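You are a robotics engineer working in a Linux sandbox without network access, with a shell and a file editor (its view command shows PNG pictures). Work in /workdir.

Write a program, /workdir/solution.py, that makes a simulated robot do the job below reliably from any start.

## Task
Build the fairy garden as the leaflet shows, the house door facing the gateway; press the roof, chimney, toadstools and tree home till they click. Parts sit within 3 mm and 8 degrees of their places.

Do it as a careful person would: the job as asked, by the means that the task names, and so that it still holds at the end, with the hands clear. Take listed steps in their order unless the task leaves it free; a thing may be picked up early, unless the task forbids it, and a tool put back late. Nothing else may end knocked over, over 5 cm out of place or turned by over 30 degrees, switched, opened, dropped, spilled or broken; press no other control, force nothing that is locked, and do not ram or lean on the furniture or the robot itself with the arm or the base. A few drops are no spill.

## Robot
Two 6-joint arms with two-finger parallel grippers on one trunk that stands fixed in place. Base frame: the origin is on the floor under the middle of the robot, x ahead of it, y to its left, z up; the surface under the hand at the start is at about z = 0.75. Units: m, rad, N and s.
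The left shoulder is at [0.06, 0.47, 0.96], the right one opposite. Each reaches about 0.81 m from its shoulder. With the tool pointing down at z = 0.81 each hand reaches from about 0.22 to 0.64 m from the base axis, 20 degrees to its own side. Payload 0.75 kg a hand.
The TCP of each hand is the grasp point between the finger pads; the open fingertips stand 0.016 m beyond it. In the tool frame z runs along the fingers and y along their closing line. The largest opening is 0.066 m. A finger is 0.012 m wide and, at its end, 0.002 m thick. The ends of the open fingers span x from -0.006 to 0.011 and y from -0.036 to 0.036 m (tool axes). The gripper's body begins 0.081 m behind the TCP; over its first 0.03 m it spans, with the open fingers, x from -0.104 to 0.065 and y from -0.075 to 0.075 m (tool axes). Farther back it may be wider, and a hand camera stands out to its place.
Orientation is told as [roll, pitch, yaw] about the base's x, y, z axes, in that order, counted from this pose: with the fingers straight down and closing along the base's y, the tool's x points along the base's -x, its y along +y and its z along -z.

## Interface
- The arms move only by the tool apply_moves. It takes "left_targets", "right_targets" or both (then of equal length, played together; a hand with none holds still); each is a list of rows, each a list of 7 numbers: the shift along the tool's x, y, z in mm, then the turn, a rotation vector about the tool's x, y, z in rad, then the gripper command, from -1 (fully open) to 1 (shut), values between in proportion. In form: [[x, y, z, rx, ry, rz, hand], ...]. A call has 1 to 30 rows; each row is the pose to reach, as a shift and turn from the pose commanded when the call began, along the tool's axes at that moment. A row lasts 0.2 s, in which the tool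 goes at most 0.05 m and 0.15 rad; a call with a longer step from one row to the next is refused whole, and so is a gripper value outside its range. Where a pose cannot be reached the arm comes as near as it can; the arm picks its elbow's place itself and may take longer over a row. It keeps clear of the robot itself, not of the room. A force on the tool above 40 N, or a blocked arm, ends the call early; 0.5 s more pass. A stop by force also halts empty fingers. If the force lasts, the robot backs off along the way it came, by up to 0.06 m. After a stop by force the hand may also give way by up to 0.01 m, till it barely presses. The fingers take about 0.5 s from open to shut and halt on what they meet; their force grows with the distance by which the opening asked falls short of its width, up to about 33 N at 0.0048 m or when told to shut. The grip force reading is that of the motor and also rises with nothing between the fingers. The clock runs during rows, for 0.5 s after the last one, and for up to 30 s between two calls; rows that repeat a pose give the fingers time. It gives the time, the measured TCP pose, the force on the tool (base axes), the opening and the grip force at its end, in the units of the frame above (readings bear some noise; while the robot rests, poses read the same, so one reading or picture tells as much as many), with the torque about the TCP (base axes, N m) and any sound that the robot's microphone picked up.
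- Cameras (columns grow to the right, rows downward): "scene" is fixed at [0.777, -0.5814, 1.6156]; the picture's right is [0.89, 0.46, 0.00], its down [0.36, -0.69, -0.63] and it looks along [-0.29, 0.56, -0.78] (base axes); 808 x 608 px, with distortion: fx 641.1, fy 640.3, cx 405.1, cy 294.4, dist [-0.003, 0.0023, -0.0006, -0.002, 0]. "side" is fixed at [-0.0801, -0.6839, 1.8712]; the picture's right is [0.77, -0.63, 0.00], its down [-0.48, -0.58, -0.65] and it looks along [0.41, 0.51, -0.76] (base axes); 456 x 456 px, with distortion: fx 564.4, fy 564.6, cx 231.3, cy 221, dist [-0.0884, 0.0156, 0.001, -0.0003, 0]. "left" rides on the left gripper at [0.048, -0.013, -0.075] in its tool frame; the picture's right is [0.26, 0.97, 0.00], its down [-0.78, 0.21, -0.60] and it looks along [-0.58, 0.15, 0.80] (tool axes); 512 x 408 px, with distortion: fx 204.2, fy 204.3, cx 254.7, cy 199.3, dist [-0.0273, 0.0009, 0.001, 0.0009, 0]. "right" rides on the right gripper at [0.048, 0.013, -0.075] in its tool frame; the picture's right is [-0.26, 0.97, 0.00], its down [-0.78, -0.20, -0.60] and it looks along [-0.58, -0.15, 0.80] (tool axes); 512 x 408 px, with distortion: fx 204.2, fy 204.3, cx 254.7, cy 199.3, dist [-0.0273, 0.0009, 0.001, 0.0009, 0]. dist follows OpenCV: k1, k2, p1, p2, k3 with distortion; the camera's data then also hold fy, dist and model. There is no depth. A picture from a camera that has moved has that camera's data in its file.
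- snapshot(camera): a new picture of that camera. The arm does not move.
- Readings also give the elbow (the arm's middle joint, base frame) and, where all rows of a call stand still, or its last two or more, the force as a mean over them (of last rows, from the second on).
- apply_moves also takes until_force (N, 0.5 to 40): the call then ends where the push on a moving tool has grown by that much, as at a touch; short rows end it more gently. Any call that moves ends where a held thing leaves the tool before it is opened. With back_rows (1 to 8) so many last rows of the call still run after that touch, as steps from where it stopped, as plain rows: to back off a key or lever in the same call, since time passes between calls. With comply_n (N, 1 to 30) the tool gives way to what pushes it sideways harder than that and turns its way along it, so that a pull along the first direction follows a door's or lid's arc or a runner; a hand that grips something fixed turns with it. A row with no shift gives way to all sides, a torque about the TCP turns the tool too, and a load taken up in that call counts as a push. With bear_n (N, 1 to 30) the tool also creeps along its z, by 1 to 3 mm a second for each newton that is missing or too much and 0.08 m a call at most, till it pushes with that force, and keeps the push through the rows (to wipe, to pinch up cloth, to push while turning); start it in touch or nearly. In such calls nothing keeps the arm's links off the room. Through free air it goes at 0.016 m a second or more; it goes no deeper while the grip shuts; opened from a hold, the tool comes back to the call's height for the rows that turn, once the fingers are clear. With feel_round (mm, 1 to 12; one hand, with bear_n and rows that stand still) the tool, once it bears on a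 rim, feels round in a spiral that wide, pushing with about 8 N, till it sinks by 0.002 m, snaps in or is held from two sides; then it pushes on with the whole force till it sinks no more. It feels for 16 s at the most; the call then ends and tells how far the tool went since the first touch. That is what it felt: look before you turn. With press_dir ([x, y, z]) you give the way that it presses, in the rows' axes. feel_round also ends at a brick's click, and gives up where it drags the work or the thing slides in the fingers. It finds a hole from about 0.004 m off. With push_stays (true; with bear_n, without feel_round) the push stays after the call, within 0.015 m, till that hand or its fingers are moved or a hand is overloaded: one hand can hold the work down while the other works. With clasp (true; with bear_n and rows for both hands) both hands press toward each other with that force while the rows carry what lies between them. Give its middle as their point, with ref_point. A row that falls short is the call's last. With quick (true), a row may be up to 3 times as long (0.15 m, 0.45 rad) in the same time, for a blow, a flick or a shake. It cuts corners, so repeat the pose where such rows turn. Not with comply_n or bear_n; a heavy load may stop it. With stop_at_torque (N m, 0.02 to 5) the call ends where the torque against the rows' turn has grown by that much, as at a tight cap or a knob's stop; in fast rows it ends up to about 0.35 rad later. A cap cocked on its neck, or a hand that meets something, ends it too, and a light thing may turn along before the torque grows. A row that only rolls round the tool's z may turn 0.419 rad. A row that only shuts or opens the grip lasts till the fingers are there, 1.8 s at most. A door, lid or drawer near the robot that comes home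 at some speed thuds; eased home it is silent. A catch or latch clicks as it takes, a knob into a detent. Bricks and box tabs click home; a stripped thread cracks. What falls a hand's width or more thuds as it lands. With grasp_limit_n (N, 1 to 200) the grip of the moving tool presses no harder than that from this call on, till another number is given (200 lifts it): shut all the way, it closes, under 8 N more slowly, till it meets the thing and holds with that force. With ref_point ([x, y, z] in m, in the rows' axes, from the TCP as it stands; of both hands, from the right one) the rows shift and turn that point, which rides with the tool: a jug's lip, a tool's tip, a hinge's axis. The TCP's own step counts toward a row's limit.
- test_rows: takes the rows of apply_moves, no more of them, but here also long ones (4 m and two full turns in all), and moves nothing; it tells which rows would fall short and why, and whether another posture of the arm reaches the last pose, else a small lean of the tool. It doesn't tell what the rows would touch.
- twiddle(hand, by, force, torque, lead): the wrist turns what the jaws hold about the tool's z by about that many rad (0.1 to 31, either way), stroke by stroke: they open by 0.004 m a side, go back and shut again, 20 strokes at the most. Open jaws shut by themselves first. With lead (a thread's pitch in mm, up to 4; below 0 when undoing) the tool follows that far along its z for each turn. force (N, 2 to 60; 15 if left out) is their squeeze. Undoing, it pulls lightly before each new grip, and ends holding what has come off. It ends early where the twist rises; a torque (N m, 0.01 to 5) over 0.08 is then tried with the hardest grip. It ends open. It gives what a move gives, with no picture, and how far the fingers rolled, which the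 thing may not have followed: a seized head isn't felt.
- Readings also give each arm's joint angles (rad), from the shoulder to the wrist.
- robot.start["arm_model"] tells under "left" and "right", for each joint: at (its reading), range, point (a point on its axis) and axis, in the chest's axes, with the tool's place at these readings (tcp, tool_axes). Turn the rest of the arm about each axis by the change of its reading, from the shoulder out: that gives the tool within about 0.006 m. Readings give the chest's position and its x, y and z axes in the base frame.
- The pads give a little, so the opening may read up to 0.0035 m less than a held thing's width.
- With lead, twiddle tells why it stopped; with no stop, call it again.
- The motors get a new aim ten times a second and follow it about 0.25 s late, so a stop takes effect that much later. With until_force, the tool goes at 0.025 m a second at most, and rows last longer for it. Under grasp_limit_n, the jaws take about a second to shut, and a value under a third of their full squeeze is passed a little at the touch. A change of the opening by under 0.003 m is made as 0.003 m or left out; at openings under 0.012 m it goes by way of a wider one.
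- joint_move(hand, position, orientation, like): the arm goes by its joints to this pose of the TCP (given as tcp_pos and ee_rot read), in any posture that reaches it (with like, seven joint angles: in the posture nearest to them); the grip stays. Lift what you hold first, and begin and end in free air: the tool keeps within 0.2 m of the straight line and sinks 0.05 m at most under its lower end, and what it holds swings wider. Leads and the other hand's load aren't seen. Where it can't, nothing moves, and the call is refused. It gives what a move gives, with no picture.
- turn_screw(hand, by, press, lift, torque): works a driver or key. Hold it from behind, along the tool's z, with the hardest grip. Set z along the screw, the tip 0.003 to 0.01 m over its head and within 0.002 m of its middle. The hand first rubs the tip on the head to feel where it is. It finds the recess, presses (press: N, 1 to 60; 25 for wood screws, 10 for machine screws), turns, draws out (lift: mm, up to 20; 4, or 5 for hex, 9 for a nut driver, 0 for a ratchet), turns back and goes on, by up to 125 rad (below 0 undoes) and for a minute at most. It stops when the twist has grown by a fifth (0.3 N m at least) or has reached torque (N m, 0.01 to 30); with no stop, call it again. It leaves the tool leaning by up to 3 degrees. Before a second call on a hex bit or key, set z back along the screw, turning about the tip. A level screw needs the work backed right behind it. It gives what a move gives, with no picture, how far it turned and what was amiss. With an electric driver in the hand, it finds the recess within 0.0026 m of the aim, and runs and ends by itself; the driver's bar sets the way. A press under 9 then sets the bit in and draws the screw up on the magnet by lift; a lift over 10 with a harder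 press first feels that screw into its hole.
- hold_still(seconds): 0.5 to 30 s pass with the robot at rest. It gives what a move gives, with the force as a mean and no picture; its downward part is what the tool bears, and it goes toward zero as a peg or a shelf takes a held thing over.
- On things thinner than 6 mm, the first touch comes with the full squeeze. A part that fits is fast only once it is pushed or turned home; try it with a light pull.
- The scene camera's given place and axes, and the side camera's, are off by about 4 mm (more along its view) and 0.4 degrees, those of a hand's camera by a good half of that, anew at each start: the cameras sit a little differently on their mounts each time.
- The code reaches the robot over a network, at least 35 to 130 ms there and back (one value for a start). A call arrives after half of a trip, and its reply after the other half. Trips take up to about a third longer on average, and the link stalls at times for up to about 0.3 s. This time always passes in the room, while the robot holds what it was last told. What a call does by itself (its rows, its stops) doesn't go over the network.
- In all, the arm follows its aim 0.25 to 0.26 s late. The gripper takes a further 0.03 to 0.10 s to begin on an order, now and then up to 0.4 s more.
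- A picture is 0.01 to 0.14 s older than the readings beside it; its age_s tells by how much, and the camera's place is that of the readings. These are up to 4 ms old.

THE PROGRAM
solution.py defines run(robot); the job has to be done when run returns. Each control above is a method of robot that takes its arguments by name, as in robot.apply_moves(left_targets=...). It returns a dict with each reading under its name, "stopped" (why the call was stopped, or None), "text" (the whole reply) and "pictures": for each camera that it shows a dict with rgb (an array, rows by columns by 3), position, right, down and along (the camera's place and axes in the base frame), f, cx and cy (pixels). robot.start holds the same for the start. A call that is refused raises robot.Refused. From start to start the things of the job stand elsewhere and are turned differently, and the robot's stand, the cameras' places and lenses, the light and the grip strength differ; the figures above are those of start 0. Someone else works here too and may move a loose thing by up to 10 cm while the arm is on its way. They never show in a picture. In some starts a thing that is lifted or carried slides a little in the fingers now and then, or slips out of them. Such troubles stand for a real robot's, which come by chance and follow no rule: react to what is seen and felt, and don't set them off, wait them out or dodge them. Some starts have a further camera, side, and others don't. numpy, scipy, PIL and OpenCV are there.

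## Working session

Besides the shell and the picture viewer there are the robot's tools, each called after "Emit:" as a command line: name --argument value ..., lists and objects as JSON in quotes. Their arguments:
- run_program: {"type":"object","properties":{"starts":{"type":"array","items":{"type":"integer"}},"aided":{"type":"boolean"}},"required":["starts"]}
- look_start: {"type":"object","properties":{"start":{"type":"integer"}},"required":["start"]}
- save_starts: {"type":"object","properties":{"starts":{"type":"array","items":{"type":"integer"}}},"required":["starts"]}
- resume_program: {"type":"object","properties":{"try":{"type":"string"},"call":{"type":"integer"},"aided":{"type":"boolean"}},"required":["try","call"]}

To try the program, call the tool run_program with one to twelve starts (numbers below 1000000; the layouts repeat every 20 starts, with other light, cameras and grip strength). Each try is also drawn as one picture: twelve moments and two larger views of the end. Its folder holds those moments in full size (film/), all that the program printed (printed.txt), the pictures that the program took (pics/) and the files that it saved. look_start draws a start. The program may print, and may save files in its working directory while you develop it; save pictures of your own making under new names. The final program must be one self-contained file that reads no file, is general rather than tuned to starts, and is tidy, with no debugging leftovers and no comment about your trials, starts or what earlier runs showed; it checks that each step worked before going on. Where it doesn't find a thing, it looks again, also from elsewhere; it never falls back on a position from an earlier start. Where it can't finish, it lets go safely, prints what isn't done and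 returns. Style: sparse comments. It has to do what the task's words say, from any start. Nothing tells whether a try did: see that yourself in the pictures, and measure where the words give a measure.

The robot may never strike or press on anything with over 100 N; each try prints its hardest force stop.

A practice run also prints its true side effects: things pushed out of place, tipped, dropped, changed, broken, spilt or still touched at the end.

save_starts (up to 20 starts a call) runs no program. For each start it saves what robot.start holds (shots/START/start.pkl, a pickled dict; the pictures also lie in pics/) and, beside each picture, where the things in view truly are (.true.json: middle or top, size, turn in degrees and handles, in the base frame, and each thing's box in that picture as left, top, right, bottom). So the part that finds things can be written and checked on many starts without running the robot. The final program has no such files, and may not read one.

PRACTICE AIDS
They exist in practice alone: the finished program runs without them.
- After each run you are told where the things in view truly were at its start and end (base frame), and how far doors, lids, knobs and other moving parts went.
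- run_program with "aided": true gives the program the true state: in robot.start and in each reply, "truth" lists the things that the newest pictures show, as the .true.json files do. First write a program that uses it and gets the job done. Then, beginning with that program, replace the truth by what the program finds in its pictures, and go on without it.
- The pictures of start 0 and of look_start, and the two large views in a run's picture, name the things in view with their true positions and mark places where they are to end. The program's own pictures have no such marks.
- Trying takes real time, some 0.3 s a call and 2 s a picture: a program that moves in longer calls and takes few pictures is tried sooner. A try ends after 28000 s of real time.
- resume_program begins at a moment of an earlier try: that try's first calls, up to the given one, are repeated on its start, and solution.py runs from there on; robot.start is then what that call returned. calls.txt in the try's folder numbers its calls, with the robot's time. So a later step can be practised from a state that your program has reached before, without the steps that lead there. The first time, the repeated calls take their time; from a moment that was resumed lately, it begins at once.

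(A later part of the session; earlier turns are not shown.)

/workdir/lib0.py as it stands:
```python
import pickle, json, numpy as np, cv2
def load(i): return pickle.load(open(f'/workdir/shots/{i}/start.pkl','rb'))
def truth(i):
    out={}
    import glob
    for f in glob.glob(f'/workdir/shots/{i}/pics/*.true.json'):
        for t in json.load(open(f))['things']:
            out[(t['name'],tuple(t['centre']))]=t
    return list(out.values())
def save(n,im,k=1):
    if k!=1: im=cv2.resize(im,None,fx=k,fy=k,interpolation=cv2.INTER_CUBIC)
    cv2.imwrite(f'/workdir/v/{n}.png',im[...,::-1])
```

View /workdir/v/a.png

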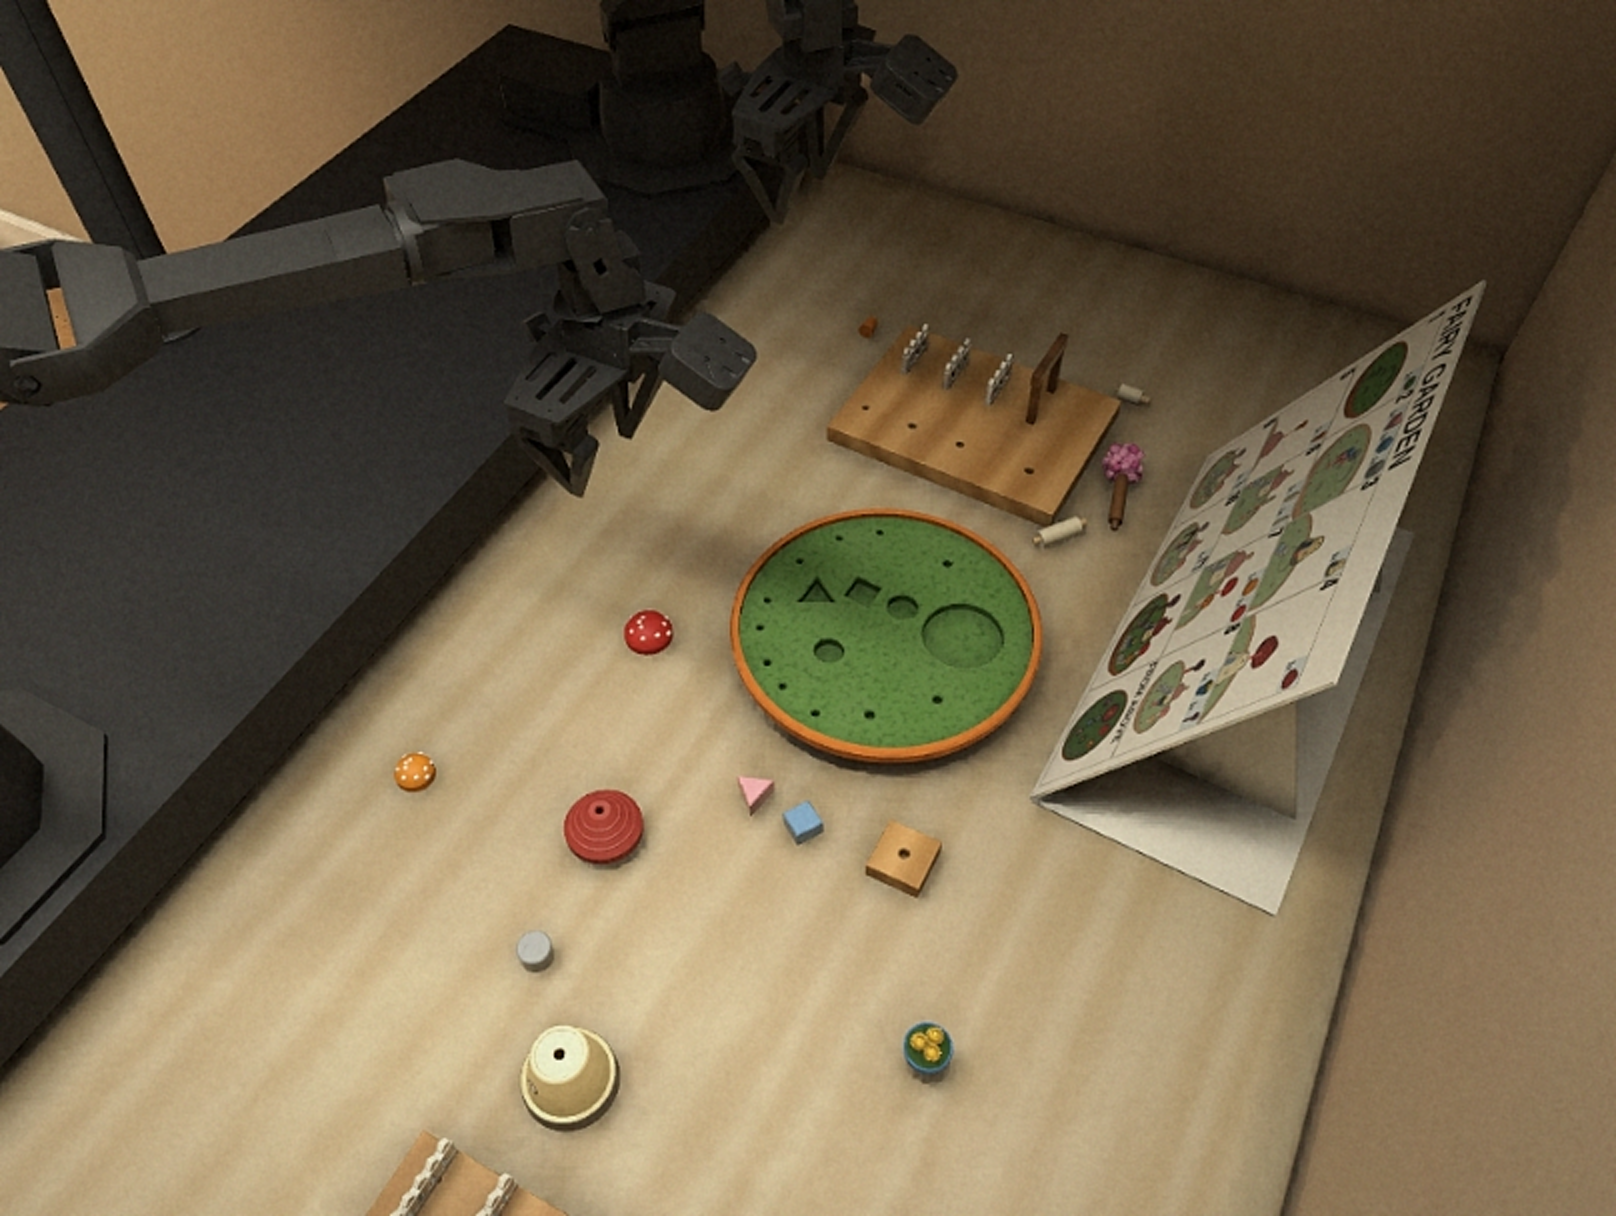

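View /workdir/v/b.png

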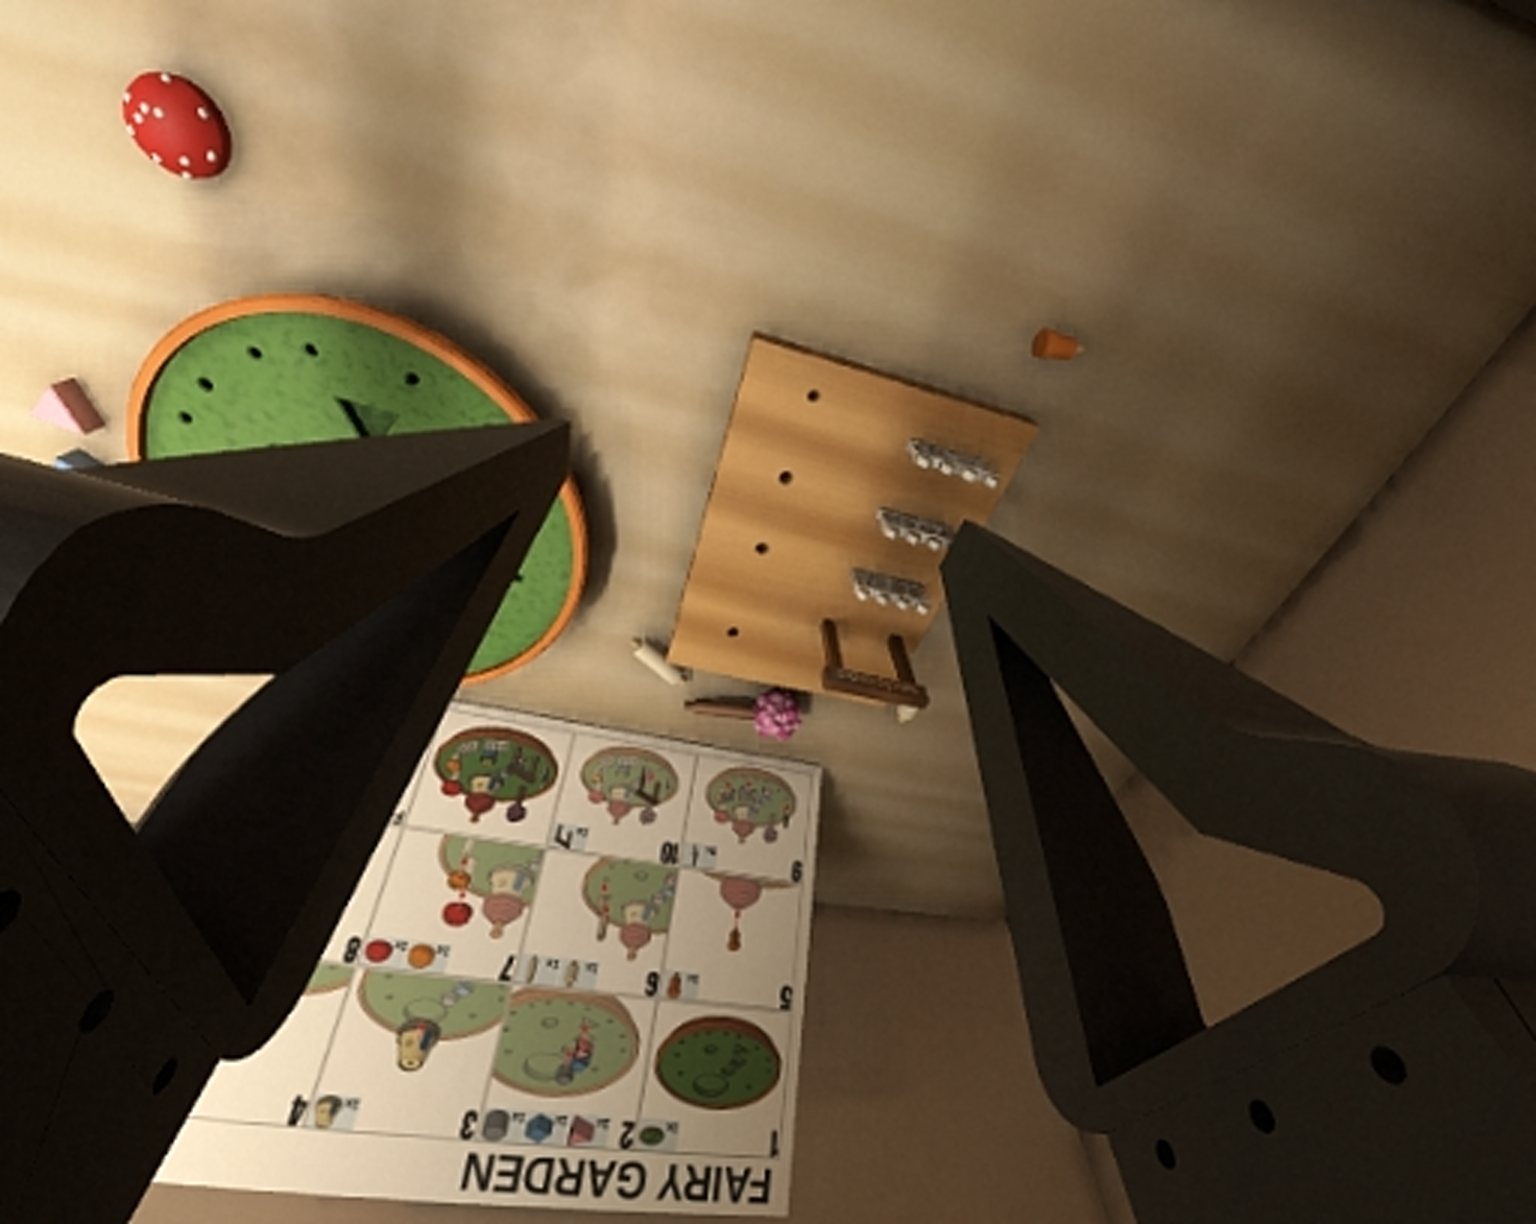

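View /workdir/v/m0.png

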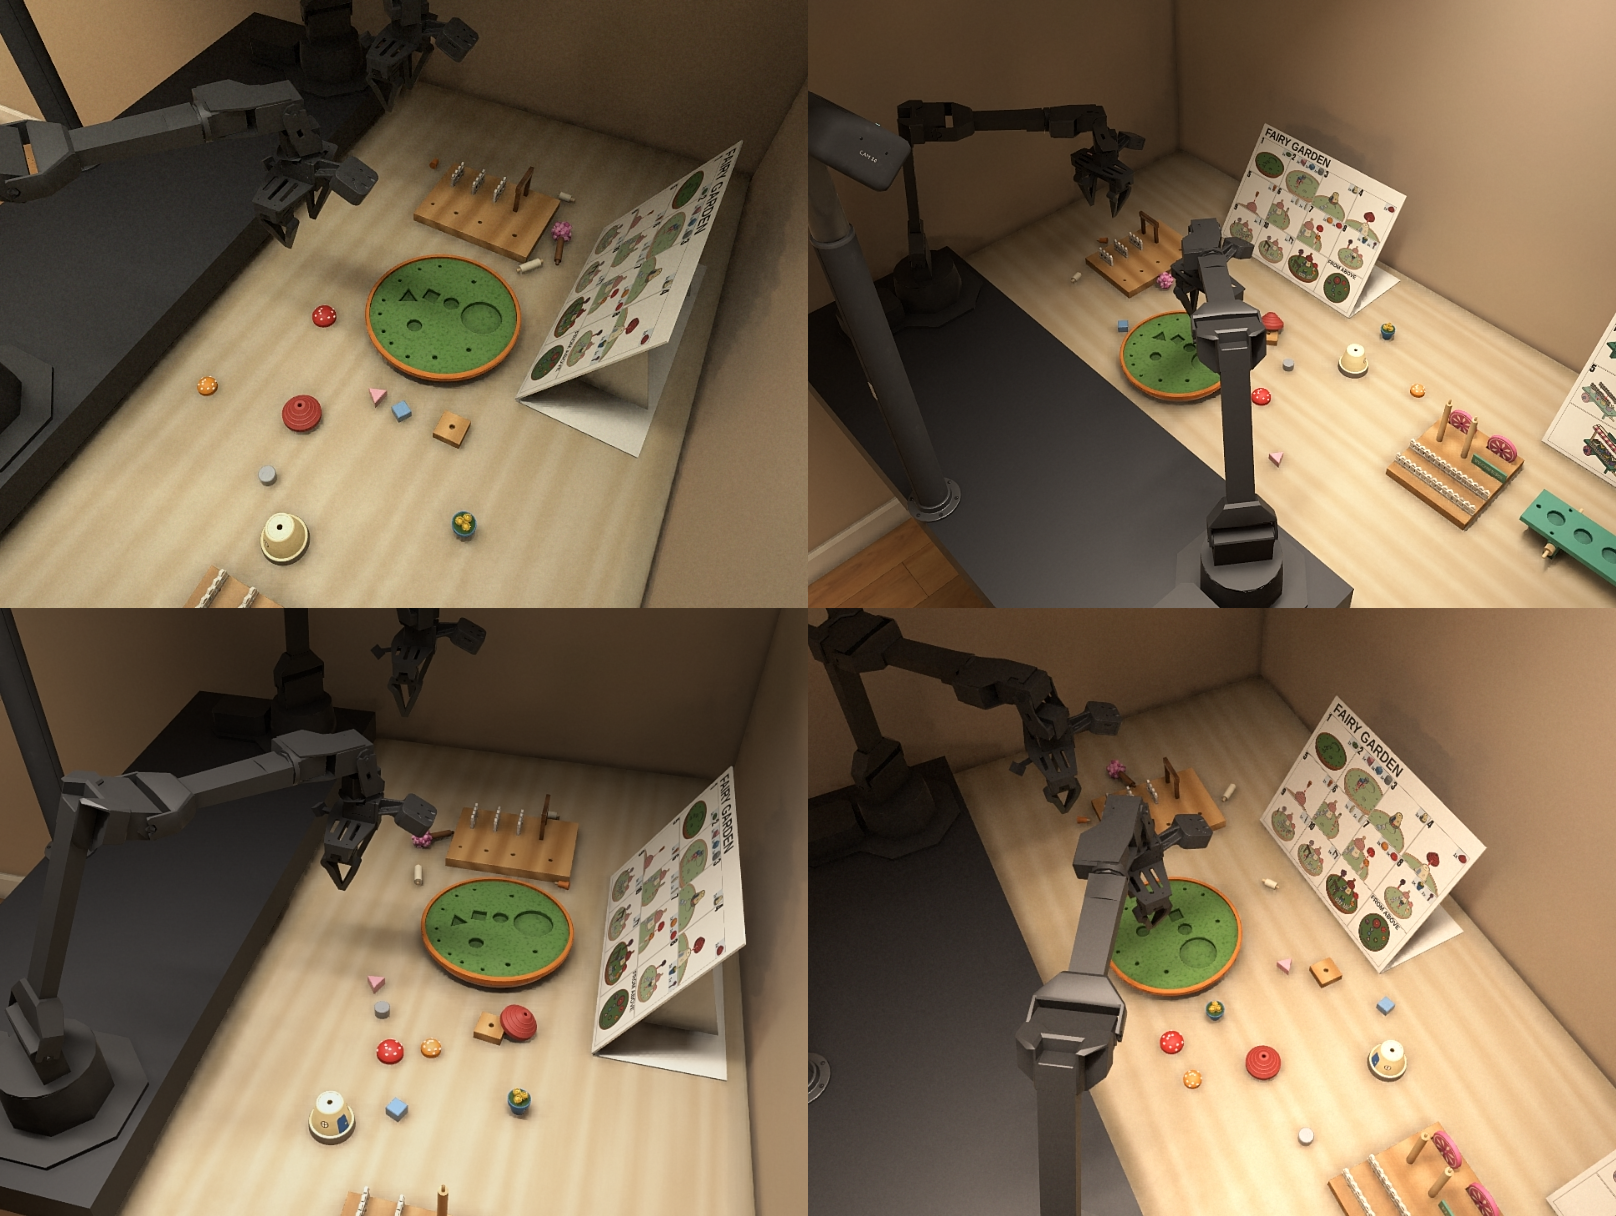

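View /workdir/v/m4.png

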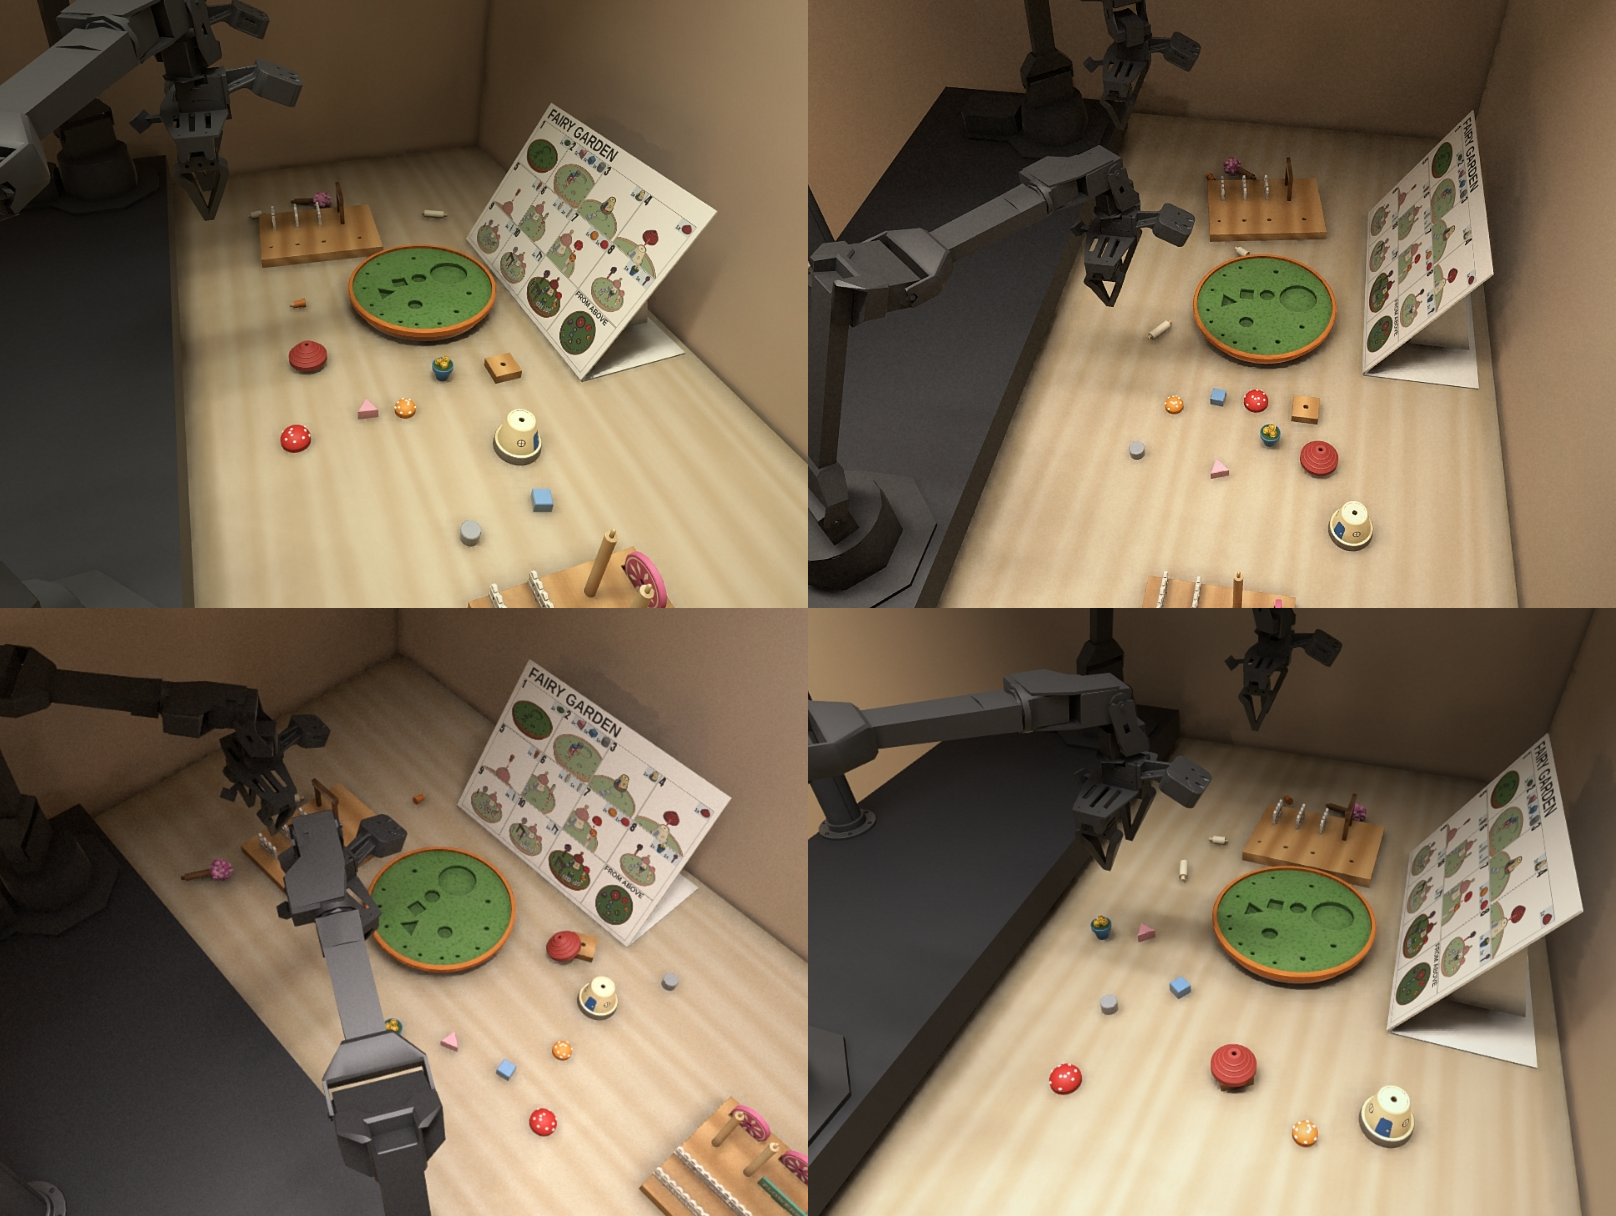

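View /workdir/v/m8.png

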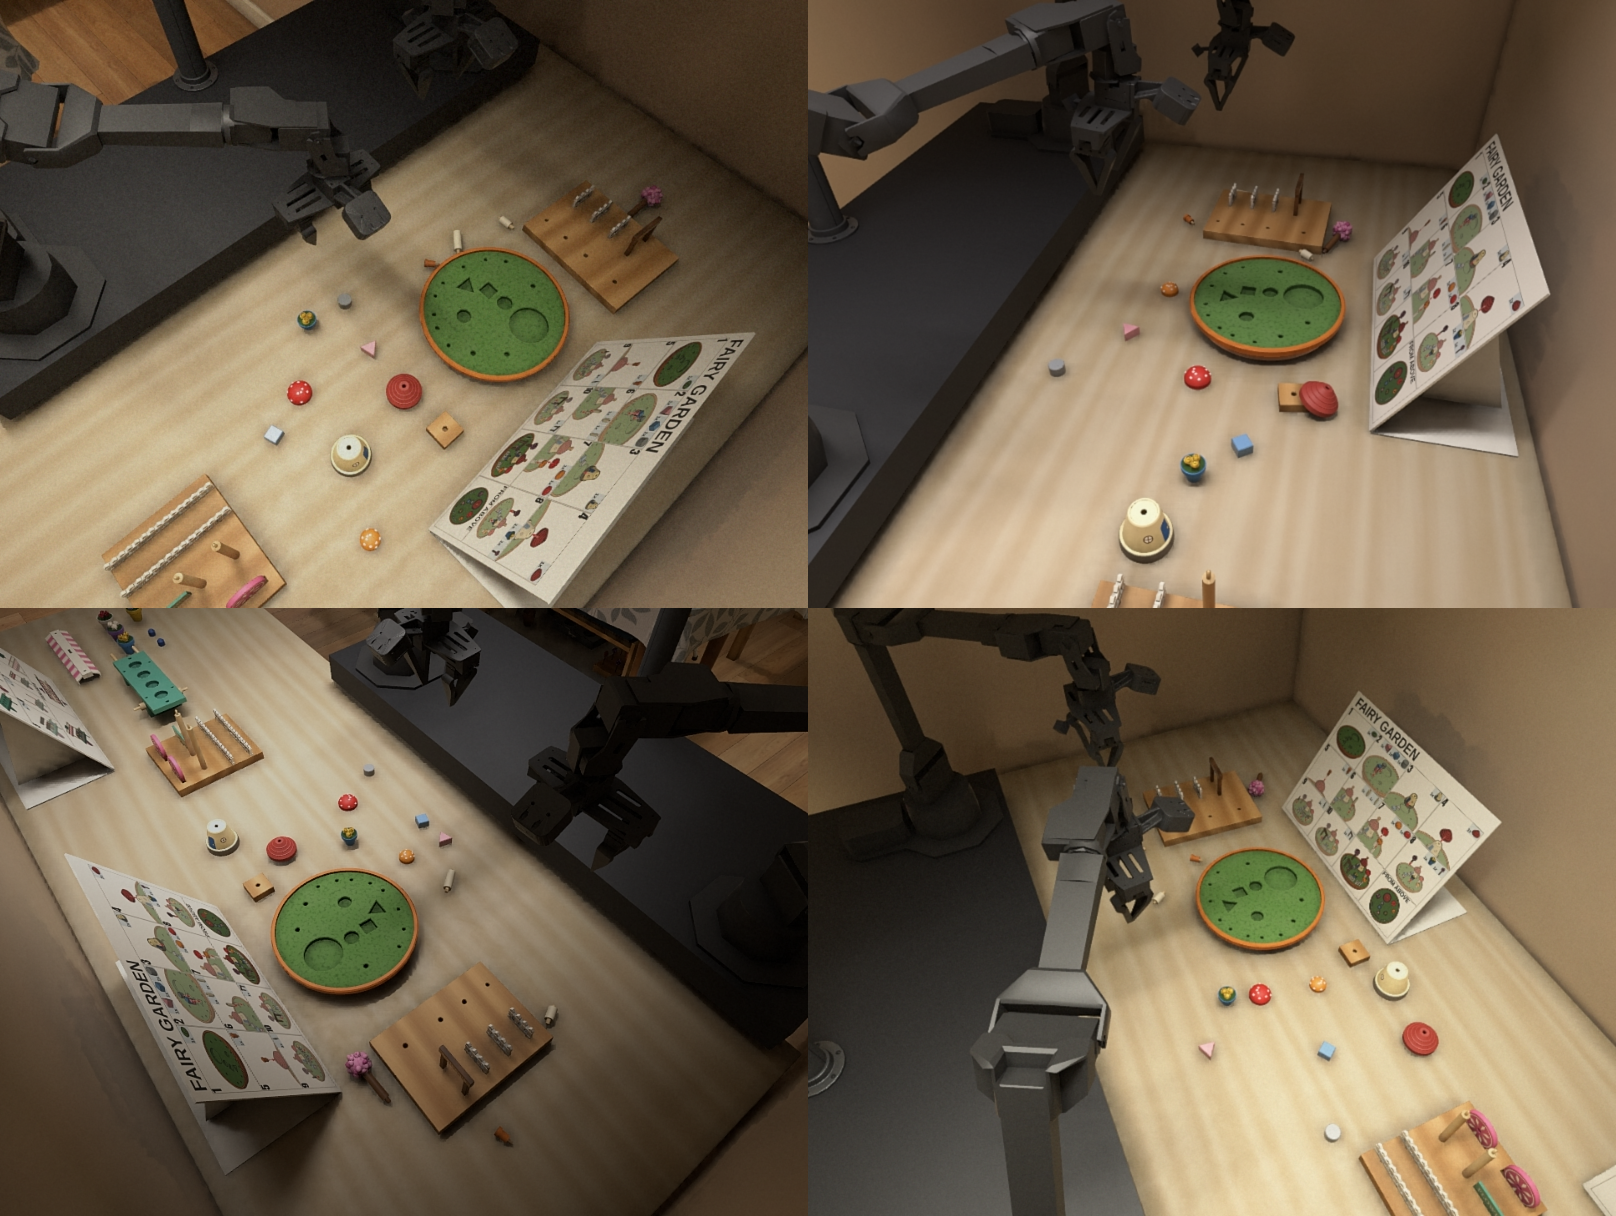

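View /workdir/v/m12.png

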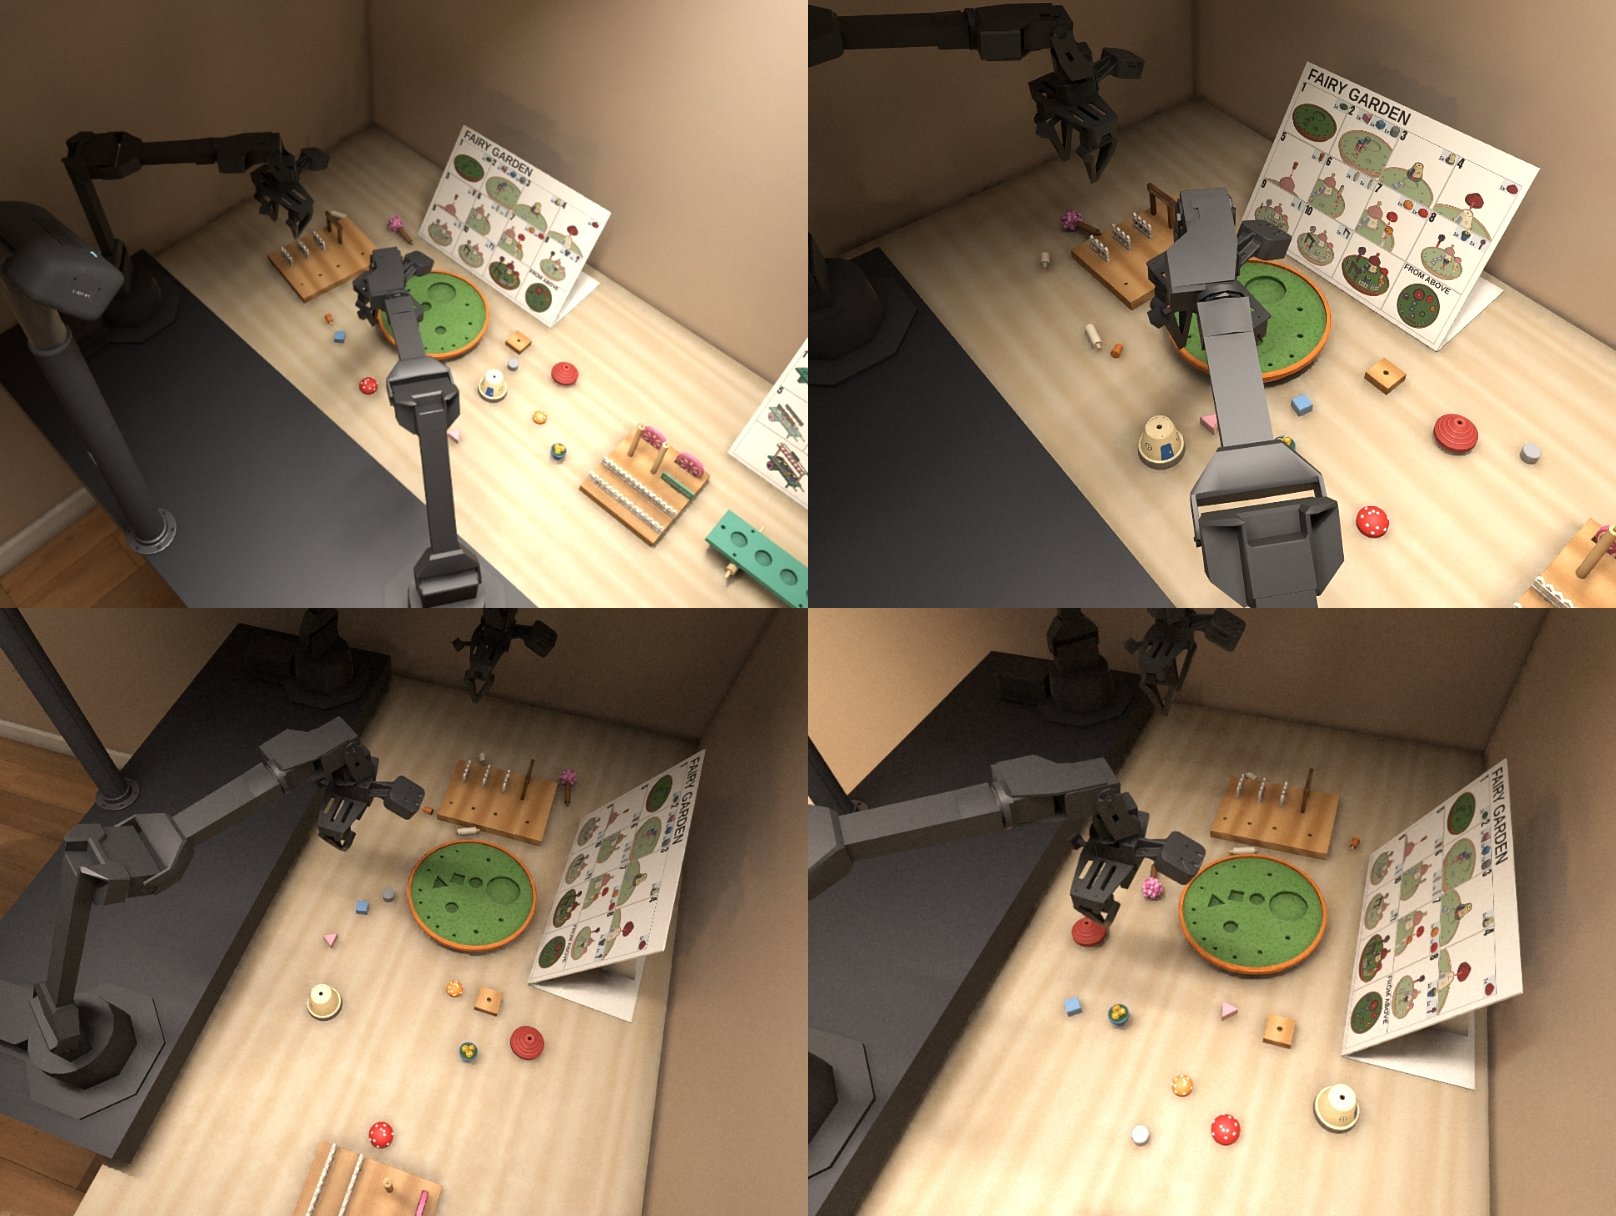

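View /workdir/v/m16.png

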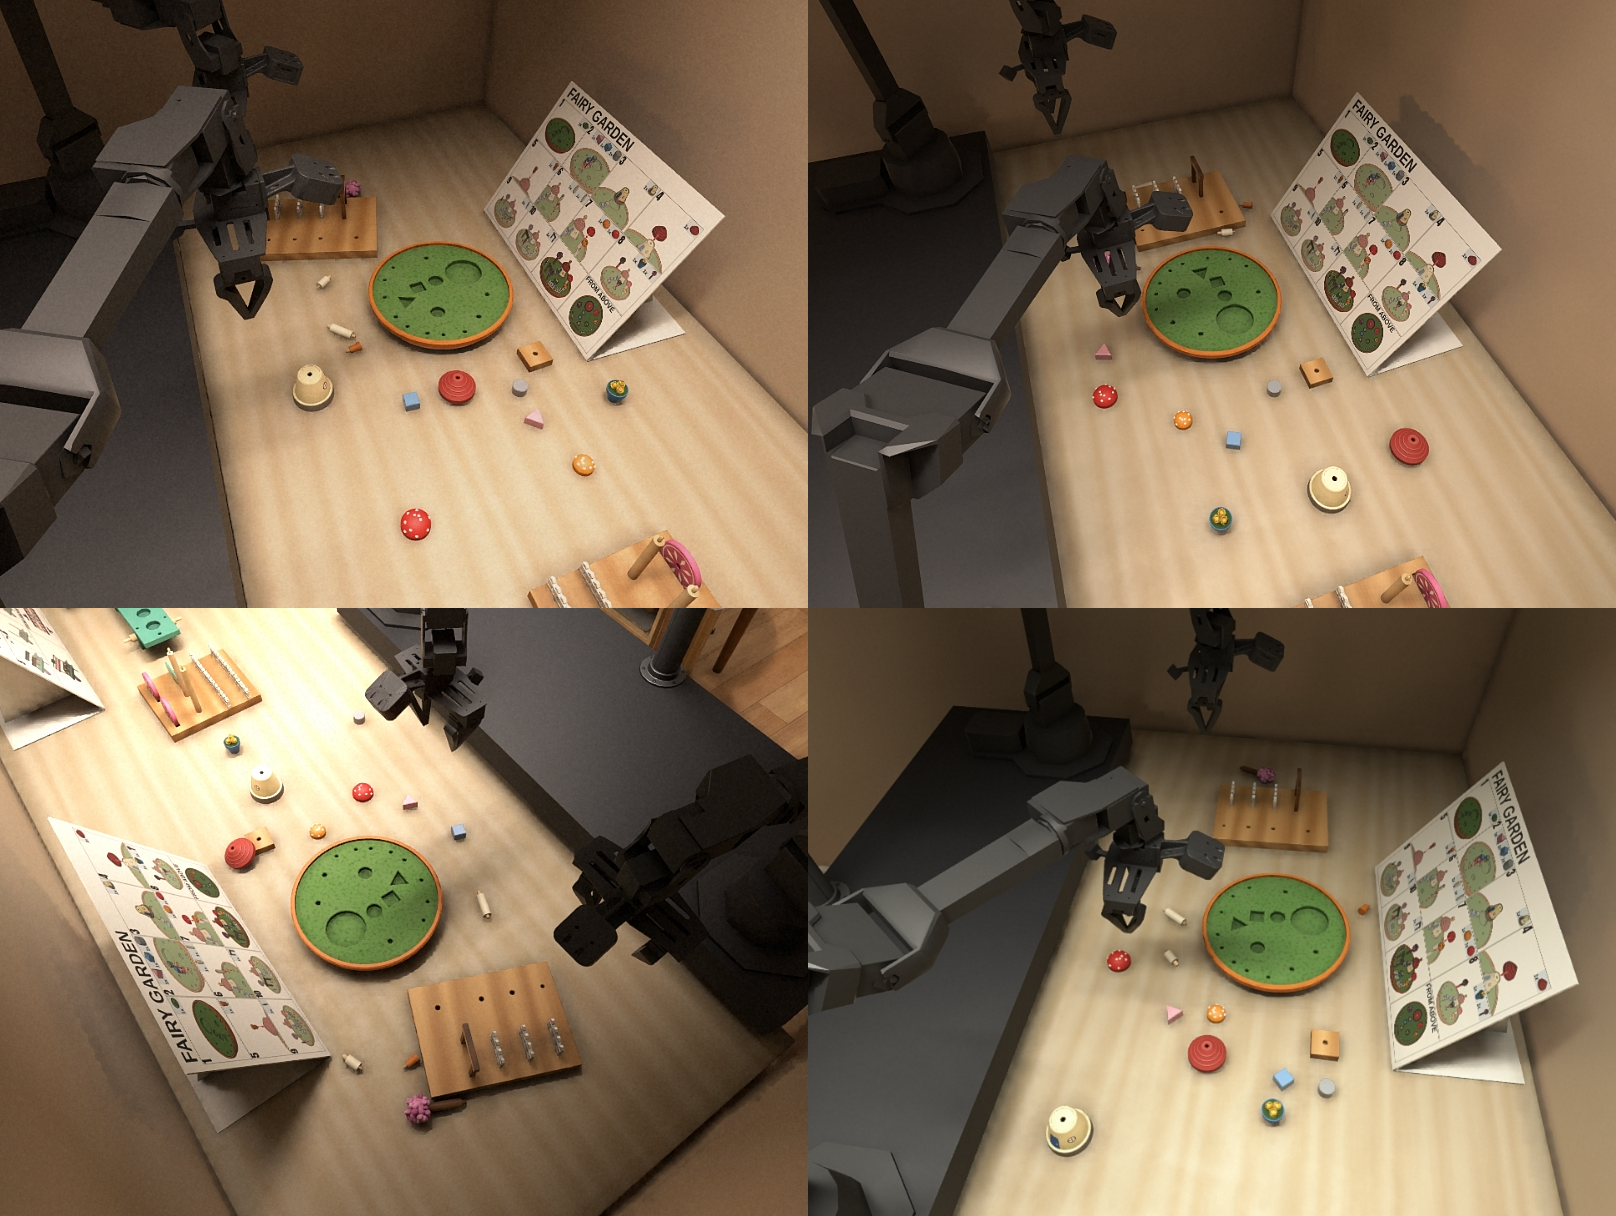

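```bash
cd /workdir; python3 -c "
from lib0 import *
from collections import defaultdict
D=defaultdict(list)
for i in range(20):
    for t in truth(i): D[t['name']].append((i,t))
for n,l in D.items():
    print(n,set(tuple(t['size']) for i,t in l), set(k for i,t in l for k in t))
    if n=='fence panel': l=l[::3]
    print('  '+' | '.join('%d: %d %d %d y%d t%d'%(i,*[round(1000*c) for c in t['centre']],t.get('yaw',0),t.get('tilt',0)) for i,t in l))
"
```

```text
garden saucer {(0.254, 0.254, 0.035)} {'name', 'centre', 'size', 'box', 'yaw', 'foot_top_z', 'tilt'}
  0: 539 13 767 y-94 t0 | 1: 366 8 767 y179 t0 | 2: 545 40 767 y-90 t0 | 3: 422 27 767 y179 t0 | 4: 578 46 767 y-91 t0 | 5: 545 90 767 y-90 t0 | 6: 541 53 767 y-92 t0 | 7: 556 56 767 y-91 t0 | 8: 545 90 767 y-90 t0 | 9: 555 26 767 y-90 t0 | 10: 564 23 767 y-93 t0 | 11: 578 73 767 y-91 t0 | 12: 550 23 767 y-88 t0 | 13: 553 147 767 y-91 t0 | 14: 545 40 767 y-90 t0 | 15: 545 40 767 y-90 t0 | 16: 594 67 767 y-88 t0 | 17: 514 35 767 y179 t0 | 18: 537 62 767 y-90 t0 | 19: 545 90 767 y-90 t0
pot house {(0.064, 0.064, 0.054)} {'name', 'centre', 'size', 'box', 'yaw', 'foot_top_z', 'tilt'}
  0: 506 -404 777 y-88 t0 | 1: 617 -259 777 y76 t0 | 2: 390 -376 777 y60 t0 | 3: 635 -353 777 y-107 t0 | 4: 592 -295 777 y40 t0 | 5: 715 -307 777 y-48 t0 | 6: 621 -237 777 y-85 t0 | 7: 730 -238 777 y-10 t0 | 8: 567 -245 777 y136 t0 | 9: 475 -407 777 y87 t0 | 10: 635 -303 777 y112 t0 | 11: 711 -194 777 y-171 t0 | 12: 501 -200 777 y-68 t0 | 13: 314 59 777 y-17 t0 | 14: 355 -259 777 y-101 t0 | 15: 735 -254 777 y81 t0 | 16: 330 -45 777 y112 t0 | 17: 568 -349 777 y99 t0 | 18: 553 -261 777 y55 t0 | 19: 287 -289 777 y-25 t0
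round stepping stone {(0.024, 0.024, 0.017)} {'name', 'centre', 'size', 'box', 'yaw', 'foot_top_z', 'tilt'}
  0: 436 -342 758 y97 t0 | 1: 518 -163 758 y-68 t0 | 2: 403 -165 758 y-168 t0 | 3: 451 -400 758 y-108 t0 | 4: 481 -398 758 y-4 t0 | 5: 383 -226 758 y-165 t0 | 6: 735 -290 758 y21 t0 | 7: 343 -174 758 y-155 t0 | 8: 353 -82 758 y-157 t0 | 9: 267 -169 758 y-149 t0 | 10: 288 -291 758 y-33 t0 | 11: 476 -379 758 y25 t0 | 12: 579 -191 758 y133 t0 | 13: 678 -274 758 y84 t0 | 14: 388 -7 758 y14 t0 | 15: 485 -361 758 y-107 t0 | 16: 632 -156 758 y-131 t0 | 17: 556 -165 758 y-118 t0 | 18: 309 -311 758 y6 t0 | 19: 639 -179 758 y17 t0
square stepping stone {(0.022, 0.022, 0.017)} {'name', 'centre', 'size', 'box', 'yaw', 'foot_top_z', 'tilt'}
  0: 556 -168 758 y-123 t0 | 1: 344 173 758 y-131 t0 | 2: 471 -336 758 y-114 t0 | 3: 692 -265 758 y-166 t0 | 4: 580 -384 758 y-108 t0 | 5: 492 -107 758 y-6 t0 | 6: 426 -228 758 y105 t0 | 7: 427 -115 758 y-125 t0 | 8: 463 -314 758 y-70 t0 | 9: 562 -258 758 y-145 t0 | 10: 291 -103 758 y-109 t0 | 11: 537 -259 758 y-145 t0 | 12: 362 133 758 y-141 t0 | 13: 505 -17 758 y-14 t0 | 14: 348 -51 758 y-168 t0 | 15: 317 -206 758 y37 t0 | 16: 465 -118 758 y-6 t0 | 17: 461 -230 758 y153 t0 | 18: 317 31 758 y-111 t0 | 19: 576 -174 758 y131 t0
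three-sided stepping stone {(0.028, 0.025, 0.017)} {'name', 'centre', 'size', 'box', 'yaw', 'foot_top_z', 'tilt'}
  0: 507 -161 758 y79 t0 | 1: 325 -312 758 y-96 t0 | 2: 374 -112 758 y67 t0 | 3: 582 -115 758 y-72 t0 | 4: 414 -181 758 y111 t0 | 5: 512 -238 758 y20 t0 | 6: 397 -137 758 y-64 t0 | 7: 341 -24 758 y-78 t0 | 8: 451 -104 758 y13 t0 | 9: 345 -67 758 y52 t0 | 10: 292 -36 758 y-74 t0 | 11: 360 -175 758 y-69 t0 | 12: 356 -226 758 y153 t0 | 13: 393 44 758 y-87 t0 | 14: 312 -137 758 y86 t0 | 15: 554 -148 758 y-75 t0 | 16: 627 -219 758 y-166 t0 | 17: 300 -7 758 y101 t0 | 18: 356 -75 758 y-82 t0 | 19: 393 -86 758 y45 t0
little flower pot {(0.032, 0.032, 0.038)} {'name', 'centre', 'size', 'box', 'yaw', 'foot_top_z', 'tilt'}
  0: 708 -285 769 y154 t0 | 1: 742 -253 769 y-139 t0 | 2: 632 -289 769 y-145 t0 | 3: 422 -145 769 y-88 t0 | 4: 543 -143 769 y106 t0 | 5: 584 -175 769 y-87 t0 | 6: 334 -68 769 y-14 t0 | 7: 273 -43 769 y77 t0 | 8: 344 -156 769 y-83 t0 | 9: 509 -313 769 y21 t0 | 10: 435 -152 769 y19 t0 | 11: 426 -102 769 y86 t0 | 12: 473 -399 769 y37 t0 | 13: 429 -57 769 y-151 t0 | 14: 626 -265 769 y13 t0 | 15: 395 -206 769 y-145 t0 | 16: 762 -222 769 y93 t0 | 17: 400 -341 769 y139 t0 | 18: 556 -387 769 y-36 t0 | 19: 563 -228 769 y116 t0
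fence panel {(0.05, 0.006, 0.036)} {'name', 'centre', 'size', 'box', 'yaw', 'foot_top_z', 'tilt'}
  0: 422 335 780 y-93 t0 | 1: 452 365 780 y-92 t0 | 2: 450 340 780 y-90 t0 | 3: 443 366 780 y-92 t0 | 4: 368 349 780 y-96 t0 | 5: 424 398 780 y-79 t0 | 6: 392 347 780 y-88 t0 | 7: 468 336 780 y-93 t0 | 8: 490 390 780 y-93 t0 | 9: 439 357 780 y-93 t0 | 10: 450 340 780 y-90 t0 | 11: 498 420 780 y-94 t0 | 12: 424 387 780 y-100 t0 | 13: 466 422 780 y-89 t0 | 14: 450 340 780 y-90 t0 | 15: 450 340 780 y-90 t0 | 16: 379 401 780 y-109 t0 | 17: 450 340 780 y-90 t0 | 18: 437 422 780 y-113 t0 | 19: 430 434 780 y-88 t0
garden gateway {(0.068, 0.008, 0.072)} {'name', 'centre', 'size', 'box', 'yaw', 'foot_top_z', 'tilt'}
  0: 557 329 798 y-93 t0 | 1: 587 360 798 y-92 t0 | 2: 585 340 798 y-90 t0 | 3: 578 362 798 y-92 t0 | 4: 502 335 798 y-96 t0 | 5: 557 423 798 y-79 t0 | 6: 527 351 798 y-88 t0 | 7: 603 329 798 y-93 t0 | 8: 625 383 798 y-93 t0 | 9: 574 350 798 y-93 t0 | 10: 585 340 798 y-90 t0 | 11: 633 411 798 y-94 t0 | 12: 557 364 798 y-100 t0 | 13: 601 424 798 y-89 t0 | 14: 585 340 798 y-90 t0 | 15: 585 340 798 y-90 t0 | 16: 507 357 798 y-109 t0 | 17: 585 340 798 y-90 t0 | 18: 561 369 798 y-113 t0 | 19: 565 439 798 y-88 t0
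house roof {(0.058, 0.058, 0.037)} {'name', 'centre', 'size', 'box', 'yaw', 'foot_top_z', 'tilt'}
  0: 426 -239 768 y21 t0 | 1: 579 -55 773 y65 t28 | 2: 613 -146 771 y2 t22 | 3: 451 -262 768 y-73 t0 | 4: 359 -50 768 y178 t0 | 5: 662 -200 768 y-161 t0 | 6: 648 -131 773 y135 t26 | 7: 537 -226 777 y-60 t0 | 8: 545 -116 768 y-101 t0 | 9: 658 -161 772 y85 t23 | 10: 554 -211 768 y-95 t0 | 11: 692 -305 768 y-45 t0 | 12: 639 -287 768 y-109 t0 | 13: 628 -189 768 y62 t0 | 14: 718 -214 768 y29 t0 | 15: 286 -68 768 y-65 t0 | 16: 540 -121 768 y-112 t0 | 17: 713 -328 768 y-76 t0 | 18: 667 -154 770 y-93 t20 | 19: 460 -150 768 y-8 t0
chimney {(0.015, 0.015, 0.027)} {'name', 'centre', 'size', 'box', 'yaw', 'foot_top_z', 'tilt'}
  0: 354 378 756 y162 t84 | 1: 506 451 756 y57 t84 | 2: 638 206 756 y-124 t84 | 3: 384 378 756 y-92 t84 | 4: 367 91 756 y105 t84 | 5: 392 459 757 y124 t84 | 6: 691 277 756 y-68 t84 | 7: 469 433 756 y54 t84 | 8: 397 86 756 y112 t84 | 9: 365 284 756 y-109 t84 | 10: 578 445 756 y171 t84 | 11: 509 232 756 y-109 t84 | 12: 379 188 756 y180 t84 | 13: 372 241 756 y103 t84 | 14: 392 229 756 y98 t84 | 15: 696 266 756 y-34 t84 | 16: 414 15 756 y114 t84 | 17: 672 272 756 y81 t84 | 18: 632 322 756 y-95 t84 | 19: 704 176 756 y-13 t84
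tall stalk {(0.015, 0.015, 0.054)} {'name', 'centre', 'size', 'box', 'yaw', 'foot_top_z', 'tilt'}
  0: 626 196 757 y53 t90 | 1: 663 282 757 y-15 t90 | 2: 379 170 757 y103 t90 | 3: 685 312 757 y-143 t90 | 4: 700 310 757 y-26 t90 | 5: 368 23 757 y55 t90 | 6: 500 435 757 y-34 t90 | 7: 343 144 757 y-73 t90 | 8: 394 154 757 y-41 t90 | 9: 450 412 757 y77 t90 | 10: 345 46 757 y38 t90 | 11: 396 317 757 y-31 t90 | 12: 623 425 757 y109 t90 | 13: 358 284 757 y-105 t90 | 14: 493 200 757 y25 t90 | 15: 493 190 757 y-161 t90 | 16: 407 58 757 y131 t90 | 17: 476 396 757 y-171 t90 | 18: 374 175 757 y-111 t90 | 19: 364 109 757 y148 t90
red toadstool cap {(0.04, 0.04, 0.021)} {'name', 'centre', 'size', 'box', 'yaw', 'foot_top_z', 'tilt'}
  0: 358 -66 760 y-125 t0 | 1: 414 -182 760 y136 t0 | 2: 435 -239 760 y-95 t0 | 3: 334 -158 760 y133 t0 | 4: 313 -197 760 y-154 t0 | 5: 554 -103 760 y-68 t0 | 6: 411 -321 760 y135 t0 | 7: 338 -297 760 y-15 t0 | 8: 433 -242 760 y40 t0 | 9: 477 -145 760 y-120 t0 | 10: 379 -241 760 y-179 t0 | 11: 485 -116 760 y-176 t0 | 12: 319 -6 760 y135 t0 | 13: 446 -199 760 y81 t0 | 14: 530 -435 760 y86 t0 | 15: 593 -322 760 y-75 t0 | 16: 401 -295 760 y62 t0 | 17: 287 -88 760 y-118 t0 | 18: 408 -148 760 y-18 t0 | 19: 287 2 760 y-11 t0
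short stalk {(0.015, 0.015, 0.037)} {'name', 'centre', 'size', 'box', 'yaw', 'foot_top_z', 'tilt'}
  0: 628 397 757 y-4 t90 | 1: 371 380 757 y-162 t90 | 2: 592 416 757 y179 t90 | 3: 646 59 757 y121 t90 | 4: 340 419 757 y99 t90 | 5: 486 242 757 y146 t90 | 6: 345 84 757 y-33 t90 | 7: 376 250 757 y-174 t90 | 8: 424 253 757 y2 t90 | 9: 607 205 757 y140 t90 | 10: 391 354 757 y27 t90 | 11: 398 164 757 y32 t90 | 12: 559 208 757 y-97 t90 | 13: 394 484 757 y-123 t90 | 14: 469 417 757 y108 t90 | 15: 460 405 757 y150 t90 | 16: 412 183 757 y34 t90 | 17: 604 205 757 y78 t90 | 18: 703 272 757 y-70 t90 | 19: 375 18 757 y-47 t90
orange toadstool cap {(0.03, 0.03, 0.017)} {'name', 'centre', 'size', 'box', 'yaw', 'foot_top_z', 'tilt'}
  0: 268 -263 759 y-140 t0 | 1: 656 -396 759 y147 t0 | 2: 492 -217 759 y163 t0 | 3: 336 -234 759 y90 t0 | 4: 469 -190 759 y37 t0 | 5: 423 -131 759 y-52 t0 | 6: 515 -260 759 y77 t0 | 7: 641 -282 759 y38 t0 | 8: 679 -301 759 y-139 t0 | 9: 383 54 759 y-55 t0 | 10: 371 -50 759 y-6 t0 | 11: 590 -140 759 y-34 t0 | 12: 518 -317 759 y-130 t0 | 13: 289 -93 759 y96 t0 | 14: 570 -156 759 y95 t0 | 15: 518 -279 759 y58 t0 | 16: 653 -304 759 y178 t0 | 17: 396 -170 759 y-89 t0 | 18: 525 -121 759 y134 t0 | 19: 464 -77 759 y-147 t0
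```

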